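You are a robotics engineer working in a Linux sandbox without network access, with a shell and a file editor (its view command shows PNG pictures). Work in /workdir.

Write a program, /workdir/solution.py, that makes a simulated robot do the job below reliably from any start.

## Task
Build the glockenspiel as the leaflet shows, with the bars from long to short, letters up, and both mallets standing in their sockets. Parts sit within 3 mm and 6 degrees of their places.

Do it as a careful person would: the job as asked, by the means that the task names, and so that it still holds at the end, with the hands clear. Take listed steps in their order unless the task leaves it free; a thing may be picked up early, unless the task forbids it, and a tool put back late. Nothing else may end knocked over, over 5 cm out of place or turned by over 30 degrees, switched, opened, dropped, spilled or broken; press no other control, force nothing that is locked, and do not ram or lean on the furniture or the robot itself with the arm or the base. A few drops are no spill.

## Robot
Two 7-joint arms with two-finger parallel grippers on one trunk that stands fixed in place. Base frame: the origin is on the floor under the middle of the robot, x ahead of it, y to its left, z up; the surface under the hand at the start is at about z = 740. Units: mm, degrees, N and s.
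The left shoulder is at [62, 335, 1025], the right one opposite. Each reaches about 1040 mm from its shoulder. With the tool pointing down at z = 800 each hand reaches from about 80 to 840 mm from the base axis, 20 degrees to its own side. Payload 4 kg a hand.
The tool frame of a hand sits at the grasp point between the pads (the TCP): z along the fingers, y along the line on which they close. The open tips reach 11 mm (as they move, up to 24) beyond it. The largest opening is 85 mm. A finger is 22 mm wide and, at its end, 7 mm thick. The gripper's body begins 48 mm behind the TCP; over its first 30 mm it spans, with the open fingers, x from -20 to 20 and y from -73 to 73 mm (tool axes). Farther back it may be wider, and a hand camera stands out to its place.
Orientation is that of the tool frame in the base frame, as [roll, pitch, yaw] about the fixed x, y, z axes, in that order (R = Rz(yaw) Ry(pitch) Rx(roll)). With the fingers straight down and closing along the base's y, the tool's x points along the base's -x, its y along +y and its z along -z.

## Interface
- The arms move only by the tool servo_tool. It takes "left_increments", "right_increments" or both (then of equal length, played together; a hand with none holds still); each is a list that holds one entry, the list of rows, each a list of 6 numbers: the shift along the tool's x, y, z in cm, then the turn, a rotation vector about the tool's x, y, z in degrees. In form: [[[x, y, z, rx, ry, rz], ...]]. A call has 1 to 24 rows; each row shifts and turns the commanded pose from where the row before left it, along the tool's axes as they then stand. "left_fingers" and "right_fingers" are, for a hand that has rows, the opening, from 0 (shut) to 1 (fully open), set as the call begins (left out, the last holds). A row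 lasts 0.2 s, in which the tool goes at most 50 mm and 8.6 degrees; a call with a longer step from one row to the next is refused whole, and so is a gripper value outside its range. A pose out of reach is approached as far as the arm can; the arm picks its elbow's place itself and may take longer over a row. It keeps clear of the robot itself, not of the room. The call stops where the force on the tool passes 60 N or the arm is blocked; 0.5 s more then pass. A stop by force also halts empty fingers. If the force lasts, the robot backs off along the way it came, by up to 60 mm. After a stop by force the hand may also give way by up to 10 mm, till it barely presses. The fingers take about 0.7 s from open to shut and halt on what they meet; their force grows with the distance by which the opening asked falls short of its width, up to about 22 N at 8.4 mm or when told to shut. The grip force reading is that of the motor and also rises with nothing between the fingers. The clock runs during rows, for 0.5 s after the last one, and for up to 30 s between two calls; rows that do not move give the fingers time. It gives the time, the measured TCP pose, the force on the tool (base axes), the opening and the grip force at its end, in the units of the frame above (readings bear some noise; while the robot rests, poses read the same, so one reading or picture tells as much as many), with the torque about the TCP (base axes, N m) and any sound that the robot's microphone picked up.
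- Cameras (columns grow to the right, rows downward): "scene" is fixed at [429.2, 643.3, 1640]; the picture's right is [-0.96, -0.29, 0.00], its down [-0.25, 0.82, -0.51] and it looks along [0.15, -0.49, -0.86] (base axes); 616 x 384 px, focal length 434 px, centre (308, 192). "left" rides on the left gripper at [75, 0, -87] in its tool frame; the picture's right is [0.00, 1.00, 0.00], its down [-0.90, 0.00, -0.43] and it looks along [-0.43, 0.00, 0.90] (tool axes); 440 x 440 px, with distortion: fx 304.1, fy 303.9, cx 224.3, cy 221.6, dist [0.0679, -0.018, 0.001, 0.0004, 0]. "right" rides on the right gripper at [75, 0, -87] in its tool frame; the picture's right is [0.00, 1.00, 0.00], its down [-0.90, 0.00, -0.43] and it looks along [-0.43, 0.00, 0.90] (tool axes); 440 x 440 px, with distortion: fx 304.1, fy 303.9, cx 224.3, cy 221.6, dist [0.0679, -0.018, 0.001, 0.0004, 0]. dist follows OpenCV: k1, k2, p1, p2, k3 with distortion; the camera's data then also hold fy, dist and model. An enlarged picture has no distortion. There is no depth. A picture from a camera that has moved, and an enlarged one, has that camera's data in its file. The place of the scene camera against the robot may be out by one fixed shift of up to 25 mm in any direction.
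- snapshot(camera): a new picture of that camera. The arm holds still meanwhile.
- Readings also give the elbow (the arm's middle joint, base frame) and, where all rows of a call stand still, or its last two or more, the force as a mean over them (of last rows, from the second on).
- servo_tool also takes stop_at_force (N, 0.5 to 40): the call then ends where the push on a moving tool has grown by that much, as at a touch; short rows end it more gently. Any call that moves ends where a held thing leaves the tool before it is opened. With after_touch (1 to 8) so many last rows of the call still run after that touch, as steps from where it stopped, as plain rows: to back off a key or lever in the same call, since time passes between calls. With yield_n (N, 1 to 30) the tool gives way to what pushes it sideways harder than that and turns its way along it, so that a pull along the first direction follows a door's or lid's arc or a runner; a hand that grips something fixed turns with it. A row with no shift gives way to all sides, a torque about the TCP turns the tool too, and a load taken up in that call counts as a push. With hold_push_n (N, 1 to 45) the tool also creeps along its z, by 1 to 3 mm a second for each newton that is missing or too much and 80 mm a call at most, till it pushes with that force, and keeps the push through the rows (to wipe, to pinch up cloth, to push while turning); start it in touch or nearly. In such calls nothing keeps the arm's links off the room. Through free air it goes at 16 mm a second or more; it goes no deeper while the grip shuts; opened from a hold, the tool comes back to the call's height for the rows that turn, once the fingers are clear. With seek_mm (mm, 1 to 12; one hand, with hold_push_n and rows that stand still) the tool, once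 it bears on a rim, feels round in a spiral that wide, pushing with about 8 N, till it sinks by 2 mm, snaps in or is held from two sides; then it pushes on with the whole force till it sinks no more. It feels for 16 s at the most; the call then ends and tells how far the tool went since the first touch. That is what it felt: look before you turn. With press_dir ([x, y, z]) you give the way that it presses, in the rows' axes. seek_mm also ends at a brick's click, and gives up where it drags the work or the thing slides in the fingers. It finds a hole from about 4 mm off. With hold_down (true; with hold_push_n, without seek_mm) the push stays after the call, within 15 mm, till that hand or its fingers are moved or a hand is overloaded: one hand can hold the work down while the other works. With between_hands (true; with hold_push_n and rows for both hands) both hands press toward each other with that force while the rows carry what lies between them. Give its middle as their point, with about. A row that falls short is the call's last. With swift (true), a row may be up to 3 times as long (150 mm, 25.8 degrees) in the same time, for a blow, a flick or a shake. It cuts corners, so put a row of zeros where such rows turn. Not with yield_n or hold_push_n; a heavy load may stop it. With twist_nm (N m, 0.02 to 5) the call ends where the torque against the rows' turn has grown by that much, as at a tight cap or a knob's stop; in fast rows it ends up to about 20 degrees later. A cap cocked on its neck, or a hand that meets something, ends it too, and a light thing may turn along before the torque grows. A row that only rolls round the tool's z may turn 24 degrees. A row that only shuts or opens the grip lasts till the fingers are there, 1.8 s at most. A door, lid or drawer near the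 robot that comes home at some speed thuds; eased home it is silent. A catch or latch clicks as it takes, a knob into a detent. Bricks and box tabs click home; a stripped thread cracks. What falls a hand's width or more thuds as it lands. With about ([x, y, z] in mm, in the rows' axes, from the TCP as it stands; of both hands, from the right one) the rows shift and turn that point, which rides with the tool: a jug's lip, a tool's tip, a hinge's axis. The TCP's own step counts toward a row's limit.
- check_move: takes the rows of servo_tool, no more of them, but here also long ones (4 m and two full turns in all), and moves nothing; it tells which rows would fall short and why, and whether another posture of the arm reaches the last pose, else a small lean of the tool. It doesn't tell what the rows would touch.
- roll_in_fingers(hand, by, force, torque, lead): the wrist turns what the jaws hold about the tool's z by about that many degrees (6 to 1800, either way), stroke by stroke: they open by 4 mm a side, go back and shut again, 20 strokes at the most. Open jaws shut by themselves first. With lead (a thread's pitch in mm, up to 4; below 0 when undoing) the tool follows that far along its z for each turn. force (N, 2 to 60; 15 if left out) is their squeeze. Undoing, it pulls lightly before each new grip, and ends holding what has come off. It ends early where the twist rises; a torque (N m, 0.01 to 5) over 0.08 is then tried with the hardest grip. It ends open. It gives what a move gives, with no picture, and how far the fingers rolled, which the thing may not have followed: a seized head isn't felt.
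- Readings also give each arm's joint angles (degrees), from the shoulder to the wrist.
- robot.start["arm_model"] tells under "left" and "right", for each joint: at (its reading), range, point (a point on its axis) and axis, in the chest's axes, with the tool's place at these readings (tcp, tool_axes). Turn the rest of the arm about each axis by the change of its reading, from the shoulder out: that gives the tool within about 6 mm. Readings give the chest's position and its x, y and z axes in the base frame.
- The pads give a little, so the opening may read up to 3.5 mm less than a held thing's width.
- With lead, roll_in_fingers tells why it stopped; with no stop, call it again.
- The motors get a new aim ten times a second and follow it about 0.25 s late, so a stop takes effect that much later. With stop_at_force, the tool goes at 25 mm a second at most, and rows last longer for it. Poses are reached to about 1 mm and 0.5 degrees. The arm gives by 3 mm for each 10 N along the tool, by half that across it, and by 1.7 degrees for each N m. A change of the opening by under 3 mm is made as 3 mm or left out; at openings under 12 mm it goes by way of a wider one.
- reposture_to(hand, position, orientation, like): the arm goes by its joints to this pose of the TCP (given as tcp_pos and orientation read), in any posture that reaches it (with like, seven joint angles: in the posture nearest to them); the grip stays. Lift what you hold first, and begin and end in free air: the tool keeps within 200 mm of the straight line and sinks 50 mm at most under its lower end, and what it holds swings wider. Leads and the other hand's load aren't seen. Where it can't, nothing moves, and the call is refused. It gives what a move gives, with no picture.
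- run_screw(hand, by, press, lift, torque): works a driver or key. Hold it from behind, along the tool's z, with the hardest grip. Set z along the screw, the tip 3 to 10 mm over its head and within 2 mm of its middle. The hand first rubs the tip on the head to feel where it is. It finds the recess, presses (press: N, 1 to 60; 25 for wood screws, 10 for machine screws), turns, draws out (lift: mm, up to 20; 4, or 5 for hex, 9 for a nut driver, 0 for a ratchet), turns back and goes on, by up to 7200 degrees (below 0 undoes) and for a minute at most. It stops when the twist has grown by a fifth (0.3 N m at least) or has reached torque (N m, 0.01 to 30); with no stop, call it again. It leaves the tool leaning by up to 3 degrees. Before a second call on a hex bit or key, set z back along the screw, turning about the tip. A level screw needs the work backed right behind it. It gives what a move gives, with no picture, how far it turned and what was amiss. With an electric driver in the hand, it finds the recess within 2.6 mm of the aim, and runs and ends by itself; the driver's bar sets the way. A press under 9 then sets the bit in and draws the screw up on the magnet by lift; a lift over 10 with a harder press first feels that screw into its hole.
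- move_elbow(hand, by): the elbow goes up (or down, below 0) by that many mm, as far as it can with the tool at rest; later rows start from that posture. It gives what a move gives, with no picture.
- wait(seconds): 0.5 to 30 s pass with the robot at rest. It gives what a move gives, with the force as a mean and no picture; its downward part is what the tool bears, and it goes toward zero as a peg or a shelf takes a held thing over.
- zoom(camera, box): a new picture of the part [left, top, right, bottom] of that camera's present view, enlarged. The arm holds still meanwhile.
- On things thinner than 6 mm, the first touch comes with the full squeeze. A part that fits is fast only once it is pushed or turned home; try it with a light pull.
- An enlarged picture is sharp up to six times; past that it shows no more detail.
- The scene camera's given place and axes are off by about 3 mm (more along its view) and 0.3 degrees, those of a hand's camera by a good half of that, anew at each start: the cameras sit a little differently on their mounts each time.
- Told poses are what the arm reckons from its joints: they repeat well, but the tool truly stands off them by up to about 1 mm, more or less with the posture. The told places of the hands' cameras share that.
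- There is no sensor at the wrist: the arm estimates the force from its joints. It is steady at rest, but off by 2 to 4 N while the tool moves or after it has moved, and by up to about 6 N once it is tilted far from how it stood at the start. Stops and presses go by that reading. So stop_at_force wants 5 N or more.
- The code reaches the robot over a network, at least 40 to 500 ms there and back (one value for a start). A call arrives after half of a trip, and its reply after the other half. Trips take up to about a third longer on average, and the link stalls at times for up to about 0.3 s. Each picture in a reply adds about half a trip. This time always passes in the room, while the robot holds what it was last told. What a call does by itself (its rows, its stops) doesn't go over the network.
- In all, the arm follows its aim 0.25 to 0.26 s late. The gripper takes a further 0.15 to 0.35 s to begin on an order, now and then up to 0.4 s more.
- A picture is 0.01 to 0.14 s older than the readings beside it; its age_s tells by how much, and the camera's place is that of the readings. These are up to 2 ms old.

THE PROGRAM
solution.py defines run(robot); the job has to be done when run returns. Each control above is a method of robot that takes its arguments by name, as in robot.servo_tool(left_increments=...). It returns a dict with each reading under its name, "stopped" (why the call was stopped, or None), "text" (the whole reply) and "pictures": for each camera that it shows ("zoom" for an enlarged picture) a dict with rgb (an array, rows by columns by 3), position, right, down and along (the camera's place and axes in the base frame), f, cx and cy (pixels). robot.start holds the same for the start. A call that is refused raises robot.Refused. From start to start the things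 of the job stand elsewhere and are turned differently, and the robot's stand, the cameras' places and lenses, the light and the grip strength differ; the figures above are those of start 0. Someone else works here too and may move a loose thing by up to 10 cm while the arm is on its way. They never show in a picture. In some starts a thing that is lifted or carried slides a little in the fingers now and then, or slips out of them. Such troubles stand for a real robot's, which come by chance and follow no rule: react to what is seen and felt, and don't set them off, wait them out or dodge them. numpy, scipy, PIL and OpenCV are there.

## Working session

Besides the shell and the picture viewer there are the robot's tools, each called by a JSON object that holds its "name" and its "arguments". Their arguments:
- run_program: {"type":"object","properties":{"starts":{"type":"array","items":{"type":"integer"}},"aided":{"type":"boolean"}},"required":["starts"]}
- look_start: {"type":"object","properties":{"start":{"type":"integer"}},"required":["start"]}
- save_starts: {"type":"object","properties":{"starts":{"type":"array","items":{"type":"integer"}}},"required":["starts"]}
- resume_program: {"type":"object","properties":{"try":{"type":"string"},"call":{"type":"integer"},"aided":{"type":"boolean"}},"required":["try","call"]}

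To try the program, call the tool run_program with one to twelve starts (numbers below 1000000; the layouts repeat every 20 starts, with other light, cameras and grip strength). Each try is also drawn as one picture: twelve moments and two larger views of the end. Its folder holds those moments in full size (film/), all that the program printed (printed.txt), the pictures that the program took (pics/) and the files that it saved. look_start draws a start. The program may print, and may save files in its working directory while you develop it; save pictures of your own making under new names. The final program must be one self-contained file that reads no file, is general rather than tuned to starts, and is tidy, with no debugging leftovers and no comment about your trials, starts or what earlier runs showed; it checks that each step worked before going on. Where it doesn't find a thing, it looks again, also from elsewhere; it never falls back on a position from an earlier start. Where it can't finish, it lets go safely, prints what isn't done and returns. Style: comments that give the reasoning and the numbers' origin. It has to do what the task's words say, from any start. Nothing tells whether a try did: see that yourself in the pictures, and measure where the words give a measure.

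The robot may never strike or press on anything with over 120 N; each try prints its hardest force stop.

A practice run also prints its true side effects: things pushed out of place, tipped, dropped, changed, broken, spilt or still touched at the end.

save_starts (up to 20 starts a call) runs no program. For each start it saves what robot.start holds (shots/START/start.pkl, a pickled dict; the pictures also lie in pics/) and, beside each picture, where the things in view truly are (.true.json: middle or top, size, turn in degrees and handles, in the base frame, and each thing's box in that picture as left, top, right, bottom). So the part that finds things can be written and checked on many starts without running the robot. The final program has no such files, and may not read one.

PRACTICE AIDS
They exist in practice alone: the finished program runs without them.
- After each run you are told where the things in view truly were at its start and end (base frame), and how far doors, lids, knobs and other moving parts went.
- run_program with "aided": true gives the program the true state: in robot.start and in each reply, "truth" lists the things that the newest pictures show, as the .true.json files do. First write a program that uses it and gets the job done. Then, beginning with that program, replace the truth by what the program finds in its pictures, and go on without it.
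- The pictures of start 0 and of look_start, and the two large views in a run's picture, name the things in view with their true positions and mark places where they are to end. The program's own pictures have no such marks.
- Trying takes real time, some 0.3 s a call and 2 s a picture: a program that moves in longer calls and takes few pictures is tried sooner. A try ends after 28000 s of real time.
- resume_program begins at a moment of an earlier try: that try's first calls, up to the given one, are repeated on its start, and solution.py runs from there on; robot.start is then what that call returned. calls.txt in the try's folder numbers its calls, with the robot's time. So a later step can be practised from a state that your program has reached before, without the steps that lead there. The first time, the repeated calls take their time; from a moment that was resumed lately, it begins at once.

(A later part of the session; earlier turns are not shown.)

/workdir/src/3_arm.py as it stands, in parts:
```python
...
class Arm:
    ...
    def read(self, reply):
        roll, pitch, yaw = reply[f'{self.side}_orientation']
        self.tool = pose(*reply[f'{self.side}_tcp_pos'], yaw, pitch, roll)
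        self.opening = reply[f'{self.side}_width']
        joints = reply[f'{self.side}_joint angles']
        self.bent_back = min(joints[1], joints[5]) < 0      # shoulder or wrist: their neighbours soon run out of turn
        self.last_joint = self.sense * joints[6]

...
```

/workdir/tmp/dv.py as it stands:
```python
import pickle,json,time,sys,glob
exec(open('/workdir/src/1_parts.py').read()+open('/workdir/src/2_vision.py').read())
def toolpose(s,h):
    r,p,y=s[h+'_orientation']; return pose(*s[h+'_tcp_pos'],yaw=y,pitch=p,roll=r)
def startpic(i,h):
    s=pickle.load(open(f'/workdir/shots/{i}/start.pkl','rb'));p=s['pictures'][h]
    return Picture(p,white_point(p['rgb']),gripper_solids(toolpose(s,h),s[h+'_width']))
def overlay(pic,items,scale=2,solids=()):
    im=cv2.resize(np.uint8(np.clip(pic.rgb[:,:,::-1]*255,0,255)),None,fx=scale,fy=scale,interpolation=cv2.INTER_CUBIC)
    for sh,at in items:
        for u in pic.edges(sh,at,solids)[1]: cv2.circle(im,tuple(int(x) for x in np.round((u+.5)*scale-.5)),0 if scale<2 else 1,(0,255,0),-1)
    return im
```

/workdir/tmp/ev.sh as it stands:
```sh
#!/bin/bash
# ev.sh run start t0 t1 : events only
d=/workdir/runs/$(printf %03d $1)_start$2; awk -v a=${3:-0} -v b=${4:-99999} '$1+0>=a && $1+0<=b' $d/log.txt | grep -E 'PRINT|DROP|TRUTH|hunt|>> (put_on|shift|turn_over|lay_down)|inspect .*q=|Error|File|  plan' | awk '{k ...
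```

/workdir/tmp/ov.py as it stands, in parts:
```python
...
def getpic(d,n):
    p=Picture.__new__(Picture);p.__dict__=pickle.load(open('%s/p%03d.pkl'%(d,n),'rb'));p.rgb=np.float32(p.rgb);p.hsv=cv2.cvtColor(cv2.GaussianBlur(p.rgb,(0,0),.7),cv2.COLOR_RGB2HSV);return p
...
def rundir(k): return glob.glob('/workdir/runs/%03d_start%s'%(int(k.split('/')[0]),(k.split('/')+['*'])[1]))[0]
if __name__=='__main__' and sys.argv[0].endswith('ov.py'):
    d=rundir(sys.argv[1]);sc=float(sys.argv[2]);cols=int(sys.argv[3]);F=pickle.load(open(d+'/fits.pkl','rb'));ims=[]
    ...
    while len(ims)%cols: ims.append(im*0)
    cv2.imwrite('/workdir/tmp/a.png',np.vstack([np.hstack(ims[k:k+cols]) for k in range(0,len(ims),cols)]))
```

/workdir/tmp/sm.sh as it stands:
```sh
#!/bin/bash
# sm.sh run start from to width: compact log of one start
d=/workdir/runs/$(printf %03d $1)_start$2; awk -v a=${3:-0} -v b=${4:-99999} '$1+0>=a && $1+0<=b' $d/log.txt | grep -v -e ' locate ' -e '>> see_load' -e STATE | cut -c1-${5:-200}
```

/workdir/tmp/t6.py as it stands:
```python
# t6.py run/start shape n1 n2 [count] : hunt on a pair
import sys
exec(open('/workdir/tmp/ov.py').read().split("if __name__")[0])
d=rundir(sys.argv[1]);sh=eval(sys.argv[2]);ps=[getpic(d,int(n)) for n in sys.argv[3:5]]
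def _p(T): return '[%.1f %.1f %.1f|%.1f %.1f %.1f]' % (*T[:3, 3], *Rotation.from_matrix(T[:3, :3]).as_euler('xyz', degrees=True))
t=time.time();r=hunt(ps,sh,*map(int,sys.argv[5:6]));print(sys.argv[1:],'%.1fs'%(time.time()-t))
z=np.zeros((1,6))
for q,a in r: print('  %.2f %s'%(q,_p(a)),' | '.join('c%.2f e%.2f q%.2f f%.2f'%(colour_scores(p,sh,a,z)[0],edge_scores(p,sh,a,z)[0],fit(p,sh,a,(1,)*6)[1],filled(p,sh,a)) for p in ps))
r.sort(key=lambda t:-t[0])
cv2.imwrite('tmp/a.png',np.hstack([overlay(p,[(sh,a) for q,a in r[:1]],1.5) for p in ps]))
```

```bash
cd /workdir; tmp/ev.sh 21 13 0 400 170 | head -30; echo; tmp/ev.sh 21 9 0 330 170 | head -30
```

```text
 30 >> put_on pin rail 
 30 plan right [0.0 0.0 26.1|180.0 0.0 0.0]
 61 fit 3 inspect pin rail q=0.91 [385.4 -326.3 753.5|0.0 0.0 0.3]
 98 >> put_on pin rail 
 129 hunt [9, 10] pin rail 0.85 [381.8 -63.6 769.4|0.0 0.0 55.7] 0.85 [381.7 -63.5 769.3|0.0 0.0 55.7]
 129 hunt [9, 10] fallen pin rail
 150 hunt [11, 12] pin rail 0.75 [382.0 -63.0 769.9|0.0 0.0 55.4] 0.75 [382.0 -63.1 769.9|0.0 0.0 55.5]
 150 hunt [11, 12] fallen pin rail
 167 hunt [13, 14] pin rail 0.83 [385.7 -374.0 752.5|0.0 0.0 0.1] 0.32 [432.7 -374.4 753.2|0.0 0.0 -0.2]
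 167 hunt [13, 14] fallen pin rail 0.37 [385.6 -373.6 744.9|0.0 0.0 179.9] 0.35 [385.7 -375.0 750.1|0.0 0.0 -0.0] 0.33 [385.9 -374.9 750.1|0.0 0.0 0.1]
 167 plan right [0.0 0.0 26.1|180.0 0.0 0.0]
 186 fit 15 inspect pin rail q=0.88 [385.7 -374.7 754.5|0.0 0.0 0.2]
 198 DROP 11 38 [382.8 -257.8 845.2|0.0 -0.8 20.0]
 200 PRINT the pin rail slipped out of the fingers
 211 hunt [18, 19] pin rail 0.81 [381.6 -63.7 769.9|0.0 0.0 55.7] 0.82 [381.4 -63.6 769.7|0.0 0.0 55.8] 0.60 [422.4 -4.4 771.8|0.0 0.0 56.4]
 211 hunt [18, 19] fallen pin rail 0.54 [380.7 -245.8 756.6|-22.1 4.2 19.4] 0.55 [380.3 -244.9 753.7|0.0 0.0 19.4]
 211 TRUTH pin rail [380.0, -65.0, 784.0] [306.0, 14.0, 29.0] {'yaw': 56.0, 'tilt': 0, 'foot_top_z': [770.0, 799.0]}
 211 TRUTH pin rail [375.0, -237.0, 759.0] [306.0, 14.0, 29.0] {'yaw': 19.0, 'tilt': 103, 'foot_top_z': [736.0, 782.0]}
 211 >> shift pin rail 
 211 plan right [0.0 0.0 40.0|180.0 0.0 90.0]
 236 fit 20 inspect pin rail q=0.65 [420.9 -4.6 769.9|0.1 0.3 55.7]
 245 >> lay_down right 
 261 hunt [21, 22] pin rail 0.90 [339.1 -374.0 753.3|0.0 0.0 0.4] 0.87 [338.8 -374.0 749.9|0.0 0.0 0.3] 0.90 [339.2 -372.9 753.1|0.0 0.0 0.4]
 261 hunt [21, 22] fallen pin rail 0.47 [380.9 -246.3 757.0|0.0 0.0 19.6]
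 261 TRUTH pin rail [336.0, -375.0, 768.0] [306.0, 14.0, 29.0] {'yaw': 0.0, 'tilt': 0, 'foot_top_z': [754.0, 783.0]}
 261 TRUTH pin rail [375.0, -237.0, 759.0] [306.0, 14.0, 29.0] {'yaw': 19.0, 'tilt': 103, 'foot_top_z': [736.0, 782.0]}
 261 >> shift pin rail 
 261 plan right [0.0 0.0 40.0|180.0 0.0 -90.0]
 283 fit 23 inspect pin rail q=0.92 [338.4 -374.8 754.4|2.0 -0.2 0.3]
 292 >> lay_down right 

 30 >> put_on pin rail 
 30 plan right [0.0 0.0 26.1|180.0 0.0 0.0]
 59 fit 3 inspect pin rail q=0.85 [402.5 -317.0 754.2|0.0 0.0 2.5]
 91 >> put_on pin rail 
 91 plan right [0.0 0.0 26.1|180.0 0.0 0.0]
 119 fit 9 inspect pin rail q=0.78 [404.8 -366.5 753.8|-0.0 0.0 2.4]
 129 DROP 13 30 [423.0 -232.6 854.0|0.0 -0.4 2.3]
 132 PRINT the pin rail slipped out of the fingers
 142 hunt [12, 13] pin rail 0.88 [396.4 -108.6 770.3|0.0 0.0 175.4] 0.88 [396.4 -108.9 770.5|0.0 0.0 175.3] 0.65 [492.8 -115.8 768.7|0.0 0.0 176.3]
 142 hunt [12, 13] fallen pin rail
 142 TRUTH pin rail [394.0, -112.0, 784.0] [306.0, 14.0, 29.0] {'yaw': -4.0, 'tilt': 0, 'foot_top_z': [770.0, 799.0]}
 142 TRUTH pin rail [420.0, -203.0, 747.0] [306.0, 14.0, 29.0] {'yaw': 3.0, 'tilt': 90, 'foot_top_z': [740.0, 754.0]}
 142 >> shift pin rail 
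 142 plan right [0.0 0.0 40.0|180.0 0.0 90.0]
 164 fit 14 inspect pin rail q=0.55 [494.3 -117.4 768.9|-2.9 -0.7 175.6]
 173 >> lay_down right 
 176 PRINT the pin rail slipped out of the fingers
 186 hunt [16, 17] pin rail 0.87 [390.1 -181.7 779.3|0.0 0.0 150.4] 0.87 [389.8 -182.2 778.5|0.0 0.0 150.3] 0.87 [389.5 -183.4 778.5|0.0 0.0 150.0] 0.86 [389.3 -182.5 779
 186 hunt [16, 17] fallen pin rail
 186 TRUTH pin rail [387.0, -183.0, 794.0] [306.0, 14.0, 29.0] {'yaw': -29.0, 'tilt': 5, 'foot_top_z': [773.0, 816.0]}
 186 TRUTH pin rail [420.0, -204.0, 747.0] [306.0, 14.0, 29.0] {'yaw': 3.0, 'tilt': 90, 'foot_top_z': [740.0, 754.0]}
 186 >> shift pin rail 
 186 plan right [0.0 0.0 40.0|180.0 0.0 -90.0]
 205 fit 18 inspect pin rail q=0.85 [387.5 -182.9 781.0|4.3 2.5 150.3]
 213 >> lay_down right 
 230 hunt [19, 20] pin rail 0.82 [405.6 -364.7 753.8|0.0 0.0 2.4] 0.58 [503.2 -360.3 752.2|0.0 0.0 2.4] 0.84 [405.7 -364.9 753.4|0.0 0.0 2.4]
 230 hunt [19, 20] fallen pin rail
 230 TRUTH pin rail [403.0, -366.0, 768.0] [306.0, 14.0, 29.0] {'yaw': -177.0, 'tilt': 0, 'foot_top_z': [754.0, 783.0]}
 230 TRUTH pin rail [420.0, -204.0, 747.0] [306.0, 14.0, 29.0] {'yaw': 3.0, 'tilt': 90, 'foot_top_z': [740.0, 754.0]}
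 230 plan right [0.0 0.0 26.1|180.0 0.0 0.0]
```

```bash
cd /workdir && cat > tmp/raw.py <<'EOF'
# raw.py scale cols run/start:n ... : plain pictures
import sys
exec(open('/workdir/tmp/ov.py').read().split("if __name__")[0])
sc=float(sys.argv[1]);cols=int(sys.argv[2]);ims=[]
for k in sys.argv[3:]:
    r,n=k.split(':');im=overlay(getpic(rundir(r),int(n)),[],sc);cv2.putText(im,k,(3,20),0,.6,(0,255,255),2);ims.append(im)
while len(ims)%cols: ims.append(im*0)
cv2.imwrite('/workdir/tmp/a.png',np.vstack([np.hstack(ims[k:k+cols]) for k in range(0,len(ims),cols)]))
EOF
python3 tmp/t6.py 21/9 'FallenRail()' 12 13;  python3 tmp/t6.py 21/13 'FallenRail()' 18 19; python3 tmp/raw.py 1.0 3 21/9:12 21/9:13 21/13:18
```

```text
['21/9', 'FallenRail()', '12', '13'] 14.4s
  0.00 [423.7 -209.6 740.0|0.0 0.0 3.9] c0.21 e0.65 q0.67 f0.72 | c0.19 e0.59 q0.18 f0.90
  0.00 [403.4 -81.6 756.7|0.0 0.0 5.4] c0.13 e0.20 q0.11 f0.52 | c0.12 e0.18 q0.13 f0.65
  0.00 [402.4 -39.4 746.5|0.0 0.0 -176.5] c0.06 e0.42 q0.18 f0.06 | c0.16 e0.34 q0.10 f0.48
  0.00 [467.9 -130.8 782.5|0.0 0.0 -3.6] c-0.00 e0.49 q0.44 f0.92 | c0.16 e0.35 q0.09 f0.93
  0.00 [421.5 -212.1 738.3|39.2 0.8 -177.8] c0.31 e0.47 q0.18 f0.98 | c0.35 e0.49 q0.20 f0.95
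  0.00 [396.4 -98.1 771.1|0.0 0.0 -179.8] c0.10 e0.26 q0.13 f0.69 | c0.08 e0.33 q0.19 f0.66
  0.00 [398.9 -53.6 752.0|0.0 0.0 1.6] c0.09 e0.30 q0.21 f0.00 | c0.10 e0.34 q0.04 f0.33
  0.00 [462.0 -144.6 806.4|-5.2 -10.6 177.8] c0.10 e0.25 q0.22 f0.00 | c0.05 e0.29 q0.12 f0.48
['21/13', 'FallenRail()', '18', '19'] 15.0s
  0.00 [379.9 -239.7 754.1|1.0 -6.5 -161.5] c0.24 e0.40 q0.16 f1.00 | c0.23 e0.41 q0.26 f1.00
  0.00 [366.5 -54.0 776.5|0.0 0.0 63.5] c0.34 e0.29 q0.20 f0.62 | c0.34 e0.23 q0.10 f0.52
  0.00 [334.5 -31.0 766.6|0.0 0.0 -115.1] c0.14 e0.49 q0.04 f0.13 | c0.14 e0.42 q0.13 f0.02
  0.00 [270.1 -276.1 754.7|0.0 0.0 -161.9] c0.08 e0.27 q0.17 f0.02 | c0.10 e0.26 q0.09 f0.25
  0.54 [380.7 -246.0 756.8|-22.3 4.2 19.5] c0.31 e0.60 q0.38 f0.91 | c0.34 e0.61 q0.72 f0.93
  0.00 [331.7 -119.2 775.9|0.0 0.0 -124.1] c0.03 e0.20 q0.16 f0.27 | c0.11 e0.25 q0.14 f0.29
  0.00 [331.7 -32.2 763.6|0.0 0.0 63.4] c0.01 e0.29 q0.27 f0.00 | c0.04 e0.27 q0.14 f0.00
  0.55 [380.3 -244.9 753.7|0.0 0.0 19.4] c0.14 e0.51 q0.36 f0.99 | c0.22 e0.50 q0.65 f1.00
```

View /workdir/tmp/a.png

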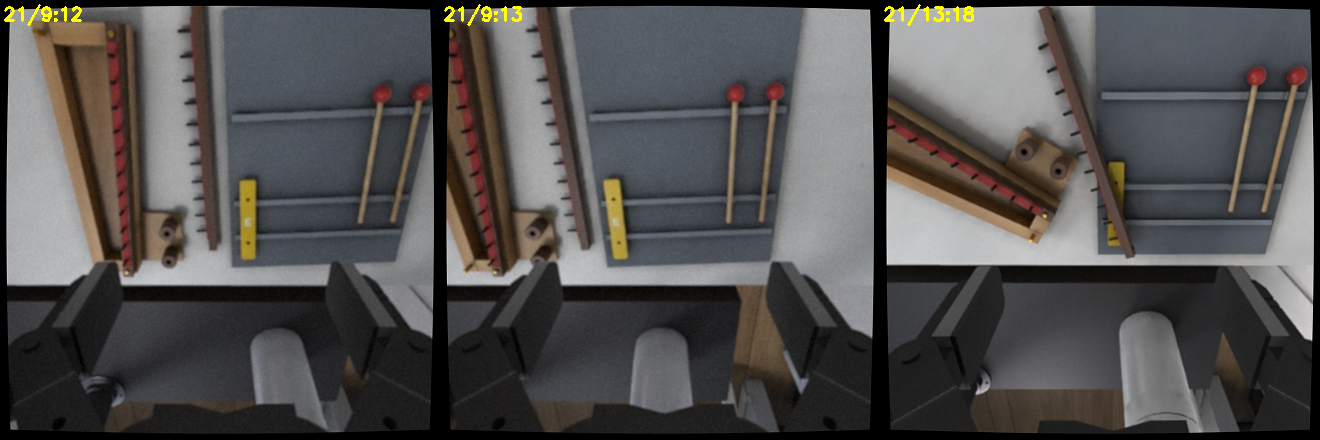

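```bash
cd /workdir && tmp/ev.sh 21 8 0 1000 150 | grep -v 'fallen pin rail$' | head -64
```

```text
 28 >> put_on pin rail 
 28 plan right [0.0 0.0 26.1|180.0 0.0 180.0]
 58 fit 3 inspect pin rail q=0.91 [533.1 -163.0 754.1|-0.0 -0.0 178.8]
 90 >> put_on pin rail 
 120 hunt [9, 10] pin rail 0.84 [449.6 106.3 769.2|0.0 0.0 74.4] 0.66 [484.0 -210.9 752.5|0.0 0.0 178.8]
 120 plan right [0.0 0.0 26.1|180.0 0.0 180.0]
 140 fit 11 inspect pin rail q=0.47 [483.0 -210.7 754.0|-0.0 0.0 178.8]
 140 PRINT the pin rail no longer lies where it was seen
 150 hunt [13, 14] pin rail 0.88 [531.6 -211.8 753.4|0.0 0.0 178.8] 0.88 [531.4 -211.8 753.4|0.0 0.0 -1.2]
 150 TRUTH pin rail [452.0, 106.0, 784.0] [306.0, 14.0, 29.0] {'yaw': 74.0, 'tilt': 0, 'foot_top_z': [770.0, 799.0]}
 150 TRUTH pin rail [534.0, -212.0, 768.0] [306.0, 14.0, 29.0] {'yaw': -1.0, 'tilt': 0, 'foot_top_z': [754.0, 783.0]}
 150 >> shift pin rail 
 150 plan right [0.0 0.0 40.0|180.0 0.0 90.0]
 170 fit 15 inspect pin rail q=0.95 [532.1 -213.4 754.3|-0.6 -0.0 -1.2]
 178 >> lay_down right 
 195 hunt [16, 17] pin rail 0.92 [482.5 -212.7 753.5|0.0 0.0 178.8] 0.93 [482.5 -212.7 753.6|0.0 0.0 -1.2] 0.92 [482.6 -212.7 753.3|0.0 0.0 178.8]
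 195 TRUTH pin rail [452.0, 106.0, 784.0] [306.0, 14.0, 29.0] {'yaw': 74.0, 'tilt': 0, 'foot_top_z': [770.0, 799.0]}
 195 TRUTH pin rail [484.0, -213.0, 768.0] [306.0, 14.0, 29.0] {'yaw': 179.0, 'tilt': 0, 'foot_top_z': [754.0, 783.0]}
 195 plan right [0.0 0.0 26.1|180.0 0.0 0.0]
 213 fit 18 inspect pin rail q=0.89 [482.5 -212.8 753.9|0.0 0.0 -1.2]
 223 DROP 18 37 [484.1 -26.1 855.7|0.2 -0.3 40.8]
 226 PRINT the pin rail slipped out of the fingers
 235 hunt [21, 22] pin rail 0.87 [483.6 -23.3 770.2|0.0 0.0 40.9] 0.80 [449.7 106.3 769.9|0.0 0.0 74.6] 0.87 [483.6 -23.4 770.3|0.0 0.0 40.8] 0.87 [48
 235 hunt [21, 22] fallen pin rail 0.33 [484.7 -21.7 768.7|0.0 0.0 -138.9]
 235 TRUTH pin rail [452.0, 106.0, 784.0] [306.0, 14.0, 29.0] {'yaw': 74.0, 'tilt': 0, 'foot_top_z': [770.0, 799.0]}
 235 TRUTH pin rail [485.0, -23.0, 784.0] [306.0, 14.0, 29.0] {'yaw': -139.0, 'tilt': 0, 'foot_top_z': [770.0, 799.0]}
 235 >> shift pin rail 
 235 plan right [0.0 0.0 40.0|180.0 0.0 90.0]
 256 fit 23 inspect pin rail q=0.90 [483.9 -25.0 770.2|0.3 -0.1 40.8]
 264 >> lay_down right 
 282 hunt [24, 25] pin rail 0.91 [482.8 -210.8 753.4|0.0 0.0 174.4] 0.59 [604.0 -222.6 751.2|0.0 0.0 174.5] 0.92 [482.8 -211.0 757.0|0.0 0.0 174.4]
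 282 TRUTH pin rail [452.0, 106.0, 784.0] [306.0, 14.0, 29.0] {'yaw': 74.0, 'tilt': 0, 'foot_top_z': [770.0, 799.0]}
 282 TRUTH pin rail [485.0, -211.0, 768.0] [306.0, 14.0, 29.0] {'yaw': -6.0, 'tilt': 0, 'foot_top_z': [754.0, 783.0]}
 282 plan right [0.0 0.0 26.1|180.0 0.0 180.0]
 300 fit 26 inspect pin rail q=0.88 [482.9 -210.4 754.2|-0.0 -0.0 174.4]
 332 DROP flip
 332 >> turn_over 130 mm red bar 
 332 plan left [-31.0 0.0 19.6|180.0 0.0 0.0]
 346 fit 32 inspect 130 mm red bar q=0.98 [585.6 421.0 755.7|0.0 -0.0 0.1]
 388 >> lay_down right 
 388 >> put_on 130 mm red bar 
 388 PRINT the 130 mm red bar is still in hand
 388 >> lay_down right 
 394 plan spots 16 [370.0 105.0 740.0|0.0 0.0 45.0]
 394 >> lay_down right 
 412 hunt [38, 39] 130 mm red bar 1.00 [367.1 119.5 738.2|0.0 0.0 105.8] 0.50 [428.7 42.2 783.0|51.0 4.2 74.5] 0.50 [496.2 22.9 768.3|53.8 12.5 78.2]
 412 TRUTH long red chime bar [369.0, 120.0, 746.0] [20.0, 130.0, 4.0] {'yaw': 15.0, 'tilt': 180, 'foot_top_z': [744.0, 749.0]}
 412 plan right [0.0 0.0 19.6|180.0 0.0 0.0]
 420 fit 40 inspect 130 mm red bar q=0.98 [367.8 117.4 739.7|-0.0 0.0 105.4]
 420 >> turn_over 130 mm red bar 
 420 plan right [-31.0 0.0 19.6|180.0 0.0 0.0]
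 421 fit 41 inspect 130 mm red bar q=1.00 [367.5 117.6 740.4|-0.0 0.0 105.4]
 480 >> put_on 125 mm orange bar 
 480 plan left [0.0 0.0 19.6|180.0 0.0 0.0]
 492 fit 47 inspect 125 mm orange bar q=1.00 [421.8 421.0 754.0|0.0 -0.0 0.1]
 517 DROP flip
 517 >> turn_over 120 mm yellow bar 
 517 plan left [-31.0 0.0 19.6|180.0 0.0 0.0]
 524 fit 52 inspect 120 mm yellow bar q=1.00 [452.8 -106.5 754.2|0.0 -0.0 -1.4]
 568 >> lay_down right 
 570 PRINT the 120 mm yellow bar slipped out of the fingers
 575 >> put_on 120 mm yellow bar 
 575 plan left [0.0 0.0 19.6|180.0 0.0 0.0]
 593 fit 56 inspect 120 mm yellow bar q=0.27 [412.5 469.0 756.8|0.0 0.0 0.1]
```

```bash
cd /workdir && tmp/ev.sh 21 7 90 800 150 | grep -v 'fallen pin rail$' | head -60
```

```text
 90 >> put_on pin rail 
 90 plan right [0.0 0.0 26.1|180.0 0.0 180.0]
 118 fit 9 inspect pin rail q=0.91 [467.1 -327.8 753.8|-0.0 -0.0 172.7]
 129 DROP 13 30 [458.9 -192.6 853.3|-0.1 0.3 -115.3]
 131 PRINT the pin rail slipped out of the fingers
 140 hunt [12, 13] pin rail 0.60 [507.8 -38.3 767.5|0.0 0.0 141.6] 0.50 [603.4 -115.5 767.9|0.0 0.0 141.1]
 140 hunt [12, 13] fallen pin rail 0.53 [441.6 -183.1 769.1|0.0 0.0 65.1]
 163 hunt [14, 15] pin rail 0.55 [508.1 -40.9 771.7|0.0 0.0 140.7] 0.55 [508.0 -40.9 771.7|0.0 0.0 140.8]
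 163 hunt [14, 15] fallen pin rail 0.63 [443.4 -183.7 768.8|-1.3 -6.0 64.7] 0.63 [443.3 -183.7 769.3|-3.4 -6.3 64.7]
 163 TRUTH pin rail [435.0, -181.0, 775.0] [306.0, 14.0, 29.0] {'yaw': 64.0, 'tilt': 88, 'foot_top_z': [751.0, 799.0]}
 163 TRUTH pin rail [508.0, -42.0, 784.0] [306.0, 14.0, 29.0] {'yaw': 141.0, 'tilt': 0, 'foot_top_z': [770.0, 799.0]}
 163 >> shift fallen pin rail 
 163 plan right [0.0 24.0 21.1|180.0 0.0 90.0]
 186 fit 16 inspect fallen pin rail q=0.69 [444.0 -182.6 769.8|-3.7 -6.6 64.3]
 194 >> lay_down right 
 201 PRINT the right arm fell short of a pose: out of reach
 201 >> lay_down right 
 202 PRINT the right arm fell short of a pose: out of reach
 203 PRINT the right arm refused a posture: it found no way there; nothing
 203 PRINT the pin rail is still in hand
 203 >> lay_down right 
 235 hunt [18, 19] pin rail 0.88 [467.5 -328.4 753.6|0.0 0.0 173.1] 0.88 [467.5 -328.4 753.6|0.0 0.0 173.1]
 235 TRUTH pin rail [469.0, -329.0, 768.0] [306.0, 14.0, 29.0] {'yaw': 173.0, 'tilt': 0, 'foot_top_z': [754.0, 783.0]}
 235 TRUTH pin rail [508.0, -42.0, 784.0] [306.0, 14.0, 29.0] {'yaw': 141.0, 'tilt': 0, 'foot_top_z': [770.0, 799.0]}
 235 plan right [0.0 0.0 26.1|180.0 0.0 180.0]
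 254 fit 20 inspect pin rail q=0.91 [467.4 -328.8 754.4|-0.0 -0.0 173.0]
 288 DROP flip
 288 >> turn_over 130 mm red bar 
 288 plan left [-31.0 0.0 19.6|180.0 0.0 0.0]
 301 fit 26 inspect 130 mm red bar q=1.00 [597.7 270.7 754.6|0.0 -0.0 0.1]
 344 >> lay_down right 
 344 >> put_on 130 mm red bar 
 344 PRINT the 130 mm red bar is still in hand
 344 >> lay_down right 
 350 plan spots 16 [460.0 90.0 740.0|0.0 0.0 0.0]
 350 >> lay_down right 
 366 hunt [32, 33] 130 mm red bar 0.68 [459.4 90.6 737.0|0.0 0.0 -1.3] 0.43 [454.7 4.0 785.8|-51.6 -0.7 140.9]
 366 TRUTH long red chime bar [463.0, 89.0, 742.0] [20.0, 130.0, 4.0] {'yaw': 89.0, 'tilt': 180, 'foot_top_z': [740.0, 744.0]}
 366 plan right [0.0 0.0 19.6|180.0 0.0 0.0]
 372 fit 34 inspect 130 mm red bar q=1.00 [460.3 89.9 740.1|0.0 0.0 -1.1]
 372 >> turn_over 130 mm red bar 
 372 plan right [-31.0 0.0 19.6|180.0 0.0 0.0]
 374 fit 35 inspect 130 mm red bar q=1.00 [460.3 89.9 740.3|0.0 0.0 -1.1]
 433 >> put_on 125 mm orange bar 
 433 plan left [0.0 0.0 19.6|180.0 0.0 0.0]
 437 fit 41 inspect 125 mm orange bar q=1.00 [433.8 270.5 753.5|-0.0 -0.0 0.1]
 457 DROP flip
 457 >> turn_over 120 mm yellow bar 
 457 plan left [-31.0 0.0 19.6|180.0 0.0 0.0]
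 462 fit 46 inspect 120 mm yellow bar q=1.00 [430.0 -259.8 754.2|-0.0 -0.0 -7.5]
 506 >> lay_down right 
 519 >> put_on 120 mm yellow bar 
 536 hunt [49, 50] 120 mm yellow bar 0.89 [424.3 -260.0 749.2|0.0 0.0 173.8] 0.88 [424.1 -260.5 748.3|0.0 0.0 -6.4] 0.86 [424.1 -260.4 748.5|0.0 0.0 1
 536 plan left [2.4 -0.0 21.1|180.0 -10.0 180.0]
 546 fit 51 inspect 120 mm yellow bar q=1.00 [426.7 -259.5 754.2|0.0 0.0 172.7]
 546 >> turn_over 120 mm yellow bar 
 546 plan left [31.0 -0.0 19.6|180.0 0.0 180.0]
 547 fit 52 inspect 120 mm yellow bar q=1.00 [426.6 -259.3 753.8|0.0 0.0 172.6]
 562 PRINT the left arm refused a posture: it found no way there; nothing
 562 >> lay_down left 
```

```bash
cd /workdir && tmp/sm.sh 21 8 524 571 215 | grep -v '>>' | sed 's/lag \[[^]]*\]//' ; tmp/sm.sh 21 8 593 680 215 | grep -E 'TRUTH|inspect|follow|PRINT' | head -12
```

```text
  524 servo 220 move l 13 [420.8 -106.6 838.2|-179.9 0.2 -1.4]  w 34.0 F [-0.2, -0.5, -1.4] q [47, 46, -5, 76, 4, 57, -51] ey 109  
  524 look 52 left [420.8 -106.6 838.2|-179.9 0.2 -1.4] 34.0
  524   fit 52 inspect 120 mm yellow bar q=1.00 [452.8 -106.5 754.2|0.0 -0.0 -1.4] moved [-0.23 0.32 0.25 0.00 -0.00 -0.23]
  526 servo 222 move l 1 [421.6 -105.2 805.8|180.0 0.1 -1.5]  w 34.0 F [-0.4, -0.7, -0.5] q [47, 48, -4, 78, 4, 53, -51] ey 101  
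  527 servo 223 follow l 6 [421.3 -105.3 782.8|180.0 0.2 -1.5]  w 34.0 F [-1.3, -1.2, -0.2] q [47, 50, -4, 79, 4, 50, -51] ey 94  
  529 servo 224 follow l 7 [421.5 -106.1 776.9|179.8 0.0 -1.5]  w 34.0 F [-1.5, -0.6, 6.4] q [47, 51, -4, 79, 4, 49, -51] ey 92  
  531 servo 225 grip l 1 [422.2 -106.6 778.0|180.0 0.0 -1.5]  w 20.1 F [-1.1, -0.3, 6.2] q [47, 51, -4, 79, 4, 50, -52] ey 91  
  532 servo 226 move l 2 [420.8 -105.5 818.3|-179.9 0.1 -1.4]  w 20.1 F [-0.1, 0.0, -1.5] q [47, 47, -4, 77, 4, 54, -51] ey 104  
  533 servo 227 move l 1 [423.1 -106.5 823.6|180.0 0.1 -1.4]  w 20.1 F [-0.4, 0.2, -1.5] q [47, 47, -4, 77, 4, 55, -51] ey 105  
  538 servo 228 move l 21 [471.9 460.0 1000.3|180.0 0.0 68.4]  w 20.1 F [-0.8, 0.2, -1.5] q [-3, 19, 19, 92, -6, 69, -44] ey 345  
  543 look 53 left [460.5 0.2 1000.2|-178.9 84.9 91.0] 20.1
  543   fit 53 see_load 120 mm yellow bar q=0.98 [459.9 -22.2 965.4|-0.7 85.7 89.2] moved [-0.17 -0.11 -0.40 -0.00 0.78 -0.15]
  543    held [32.6 -0.5 25.4|180.0 -0.8 0.2] mount [0.00 1.65 2.35]
  548 servo 232 move r 2 [459.2 -104.2 961.6|177.3 84.3 -92.5]  w 33.7 F [0.4, 0.3, -2.7] q [-6, 50, 7, 114, -79, 93, -14] ey -371  
  548 look 54 right [459.2 -104.2 961.6|177.3 84.3 -92.5] 33.7
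  548   fit 54 turn_over 120 mm yellow bar q=0.98 [460.3 -16.5 966.9|176.7 85.0 86.5] moved [-0.02 0.39 -1.75 0.00 0.68 0.24]
  549 servo 234 move r 1 [459.7 -69.7 965.2|-177.7 84.6 -87.5]  w 33.7 F [-0.6, -1.5, -2.7] q [-2, 49, 6, 115, -83, 90, -14] ey -350  
  551 servo 235 follow r 6 [459.9 -47.7 966.9|-178.1 84.5 -87.9]  w 33.7 F [-1.2, 0.8, -2.2] q [0, 49, 4, 115, -85, 89, -14] ey -338  
  553 servo 236 follow r 7 [460.0 -37.8 966.5|-173.6 84.8 -83.5]  w 33.7 F [-0.3, 0.0, -1.7] q [0, 49, 4, 115, -87, 88, -14] ey -332  
  554 servo 237 grip r 1 [460.0 -37.8 966.4|-173.7 84.8 -83.6]  w 20.1 F [-0.4, -0.5, -1.8] q [0, 49, 4, 115, -87, 88, -14] ey -332  
  555 servo 238 grip l 1 [460.3 -0.1 999.8|-179.4 84.9 90.5]  w 30.4 F [-0.1, -1.6, 1.3] q [-6, 46, -14, 115, -87, 74, -19] ey 372  
  556 servo 239 move l 1 [460.2 25.5 1002.4|-179.1 84.9 90.9]  w 30.4 F [1.1, -0.3, 1.5] q [-9, 45, -12, 115, -84, 76, -20] ey 386  
  557 servo 240 move l 2 [459.7 94.9 1008.7|180.0 84.8 90.1]  w 34.3 F [1.3, -0.3, 2.3] q [-17, 44, -9, 114, -76, 82, -22] ey 422  
  568 << turn_over True
  570 servo 243 move r 15 [461.1 -304.1 935.7|179.7 -4.4 -0.5]  w 0.0 F [-1.7, 1.1, -0.4] q [3, 17, 0, 108, 1, 50, -5] ey -328 stopped in row 7 (right hand): the held thin
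  570 PRINT the 120 mm yellow bar slipped out of the fingers
  571 servo 244 grip r 1 [461.6 -304.1 935.6|179.8 -4.4 -0.5]  w 10.0 F [-1.3, 1.1, -0.5] q [3, 17, 0, 108, 1, 50, -5] ey -328  
  593   fit 56 inspect 120 mm yellow bar q=0.27 [412.5 469.0 756.8|0.0 0.0 0.1] moved [0.77 -0.03 2.83 0.00 0.00 -0.09]
  593 PRINT the 120 mm yellow bar no longer lies where it was seen
  656   TRUTH long yellow chime bar [470.0, -460.0, 981.0] [20.0, 120.0, 4.0] {'yaw': 89.0, 'tilt': 170, 'foot_top_z': [969.0, 994.0]}
  656 >> inspect right 120 mm yellow bar  
  662   fit 76 inspect 120 mm yellow bar q=1.00 [462.7 -348.9 739.5|-0.1 0.3 0.2] moved [-0.35 -0.45 0.09 -0.10 0.26 -0.05]
  662 >> inspect right 120 mm yellow bar  
  663   fit 77 inspect 120 mm yellow bar q=1.00 [463.1 -348.5 740.2|-0.0 -0.0 0.3] moved [0.34 0.32 0.73 0.07 -0.30 0.03]
  666 servo 294 follow r 6 [432.3 -348.8 776.8|179.9 0.0 0.6] lag [0.25 0.11 -3.59 -0.10 -0.03 -0.33] w 33.7 F [-1.3, 0.0, 1.0] q [-1, 34, 1, 120, -2, 25, 5] ey -342 stopped in row 6 (right hand): the force on the t
  666 PRINT something is in the way of the fingers at the 120 mm yellow bar
  676   TRUTH long yellow chime bar [470.0, -460.0, 981.0] [20.0, 120.0, 4.0] {'yaw': 89.0, 'tilt': 170, 'foot_top_z': [969.0, 994.0]}
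```

```bash
cd /workdir && tmp/sm.sh 21 7 186 204 215 | grep -v '>>' | grep -v ' fit '; tmp/sm.sh 21 7 547 563 215 | grep -v '>>' | sed 's/lag \[[^]]*\]//'; grep -B4 'purple bar is not to be made' runs/021_start7/log.txt | head -6 | cut -c1-170;  grep -B4 'purple bar is not to be made' runs/021_start8/log.txt | head -6 | cut -c1-170
```

```text
  186 servo 53 move r 11 [457.1 -192.9 960.1|180.0 0.0 154.6] lag [-0.36 -0.12 0.16 0.00 -0.00 0.09] w 12.5 F [0.2, 1.1, 1.8] q [-5, 23, -34, 97, 14, 63, 121] ey -352  
  186 look 16 right [457.1 -192.9 960.1|180.0 0.0 154.6] 12.5
  187 servo 55 move r 4 [419.6 -177.7 822.9|173.7 -0.1 154.5] lag [0.11 -0.03 -0.37 0.28 0.12 -0.20] w 12.5 F [0.2, 0.7, 0.8] q [-2, 31, -29, 118, 22, 29, 112] ey -344  
  189 servo 56 follow r 6 [420.2 -175.7 800.7|173.3 0.0 154.5] lag [0.44 -0.52 -0.08 -0.12 0.02 -0.21] w 12.5 F [-0.4, -0.6, 2.2] q [0, 34, -26, 120, 24, 25, 110] ey -337  
  191 servo 57 follow r 7 [421.7 -174.7 791.0|173.2 0.0 154.5] lag [-0.48 -0.09 -0.27 -0.22 0.02 -0.21] w 12.5 F [-2.5, -1.5, 0.9] q [0, 35, -25, 120, 25, 23, 110] ey -332  
  193 servo 58 grip r 1 [421.6 -174.6 790.8|173.3 0.0 154.5] lag [-0.34 -0.07 -0.06 -0.12 0.02 -0.21] w 3.6 F [-2.5, -1.7, 0.8] q [0, 35, -25, 120, 25, 24, 110] ey -333  
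  194 servo 59 move r 2 [421.2 -174.3 836.5|173.2 0.0 154.5] lag [0.15 0.11 -0.75 -0.22 0.02 -0.21] w 3.6 F [-1.4, 0.6, -0.5] q [-3, 30, -31, 117, 21, 32, 113] ey -349  
  199 servo 60 move r 22 [444.5 -250.0 854.7|176.0 -35.1 29.4] lag [-0.80 -1.53 -0.32 1.54 -0.61 -2.23] w 3.6 F [0.4, 0.0, -2.1] q [-40, 37, -60, 145, -44, -31, 71] ey -499  
  200 servo 61 move r 1 [448.2 -251.0 856.2|176.1 -35.2 26.6] lag [2.39 0.99 0.32 0.01 -0.67 0.05] w 3.6 F [1.5, 0.0, -2.0] q [-45, 59, -85, 144, -65, -59, 90] ey -592  
  201 servo 62 move r 22 [448.2 -251.1 856.2|176.1 -35.2 26.7] lag [9.20 30.24 -77.47 96.26 -17.13 -75.87] w 3.6 F [1.3, 0.1, -2.0] q [-45, 58, -85, 144, -65, -59, 90] ey -592  
  201 PRINT the right arm fell short of a pose: out of reach
  202 servo 63 move r 23 [449.5 -250.8 856.5|176.3 -35.7 25.6] lag [9.32 28.99 -78.01 95.84 -17.31 -74.78] w 3.6 F [-0.4, -0.2, -1.5] q [-45, 59, -85, 145, -64, -59, 88] ey -591  
  202 PRINT the right arm fell short of a pose: out of reach
  203 servo 64 move r 4 [449.9 -251.2 980.0|176.3 -35.7 25.5] lag [0.15 0.53 0.14 -0.06 -0.01 0.08] w 3.6 F [-0.6, -0.7, -2.1] q [-61, 45, -108, 133, -99, -53, 116] ey -596  
  203 PRINT the right arm refused a posture: it found no way there; nothing moved
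  203 PRINT the pin rail is still in hand
  547 servo 238 move l 4 [394.7 -255.2 838.1|-179.9 -0.1 -7.7]  w 33.5 F [2.8, 2.5, 1.4] q [58, 61, -7, 42, 6, 75, -55] ey 18  
  547 look 52 left [394.7 -255.2 838.1|-179.9 -0.1 -7.7] 33.5
  547   fit 52 inspect 120 mm yellow bar q=1.00 [426.6 -259.3 753.8|0.0 0.0 172.6] moved [0.05 -0.13 -0.16 0.00 0.00 -0.03]
  548 servo 240 move l 1 [393.8 -255.0 804.5|-179.8 -0.1 -7.7]  w 33.5 F [2.3, 0.8, 0.2] q [58, 63, -6, 45, 6, 71, -55] ey 13  
  550 servo 241 follow l 6 [394.6 -254.7 782.8|-179.8 -0.1 -7.6]  w 33.5 F [1.9, 0.2, 0.0] q [57, 65, -9, 45, 9, 69, -56] ey 12  
  552 servo 242 follow l 7 [394.8 -256.0 776.4|179.9 -0.1 -7.4]  w 33.5 F [2.4, 0.7, 3.2] q [57, 65, -9, 46, 8, 68, -56] ey 10  
  554 servo 243 grip l 1 [395.2 -256.3 777.7|179.7 -0.1 -7.3]  w 20.0 F [2.3, 0.7, 4.5] q [57, 65, -9, 46, 8, 68, -56] ey 12  
  554 servo 244 move l 2 [394.6 -255.6 818.3|179.9 0.1 -7.3]  w 20.0 F [1.1, -1.4, -1.7] q [57, 63, -9, 44, 8, 73, -56] ey 17  
  555 servo 245 move l 1 [395.5 -255.4 822.8|179.9 0.1 -7.3]  w 20.0 F [0.6, -1.6, -1.7] q [57, 62, -9, 43, 8, 74, -56] ey 19  
  559 servo 246 move l 13 [431.3 86.8 923.9|-179.7 0.0 30.8]  w 20.0 F [1.7, 0.0, -1.6] q [32, 25, 0, 97, 0, 57, -64] ey 236  
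  562 servo 247 move l 13 [471.3 460.9 999.0|-179.9 0.0 73.0]  w 20.0 F [-0.1, 0.7, 0.3] q [-4, 19, 18, 92, -6, 69, -48] ey 345  
  562 PRINT the left arm refused a posture: it found no way there; nothing moved
  880 >> see_load right 
  880   fit 90 see_load 100 mm purple bar q=0.25 [458.4 25.3 966.2|-0.0 85.5 -89.9] moved [-0.16 -0.14 -0.39 -0.00 0.30 -0.11]
  880   fit 90 see_load 100 mm purple bar q=0.08 [459.9 15.8 967.3|0.2 76.4 -89.7] moved [-0.11 -0.47 0.11 0.00 -0.23 -0.06]
  881 servo 431 move l 2 [470.1 460.1 1070.2|179.9 0.1 0.1] lag [-0.54 0.42 0.00 0.00 0.10 0.00] w 33.5 F [0.8, 1.6, 0.4] q [-16, 16, 2, 82, 0, 81, 18] ey 368  
  890 PRINT the 100 mm purple bar is not to be made out in the fingers
--
 1189 >> see_load right 
 1189   fit 170 see_load 100 mm purple bar q=0.47 [460.1 20.9 967.1|4.3 85.4 -85.5] moved [0.04 -0.12 -0.05 -0.00 0.35 0.54]
 1189   fit 170 see_load 100 mm purple bar q=0.49 [460.1 21.3 967.0|5.0 86.0 -84.8] moved [-0.50 0.49 3.11 -0.00 -4.79 0.55]
 1190 servo 579 move l 2 [469.6 460.0 1070.4|180.0 -0.2 0.0] lag [0.02 0.50 -0.30 -0.00 0.10 0.00] w 34.3 F [-0.5, -0.1, -1.2] q [-16, 16, 2, 82, 0, 80, 18] ey 368  
 1198 PRINT the 100 mm purple bar is not to be made out in the fingers
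--
```

```bash
cd /workdir && python3 tmp/raw.py 0.9 3 21/7:90 21/8:170 21/8:54 21/8:76 21/8:77 21/8:53; grep -n 'refused' -A1 runs/021_start7/printed.txt | head -5; grep -n reposture runs/021_start7/calls.txt | sed -n '1,3p;14,17p' | cut -c1-330
```

```text
4:the right arm refused a posture: it found no way there; nothing moved
5-the pin rail is still in hand
--
7:the left arm refused a posture: it found no way there; nothing moved
8-the 100 mm purple bar is not to be made out in the fingers
71:71 225.7 s reposture_to
111:111 317.8 s reposture_to
113:113 322.6 s reposture_to
272:272 615.6 s reposture_to
274:274 619.8 s reposture_to
284:284 635.2 s reposture_to
285:285 641.5 s reposture_to
```

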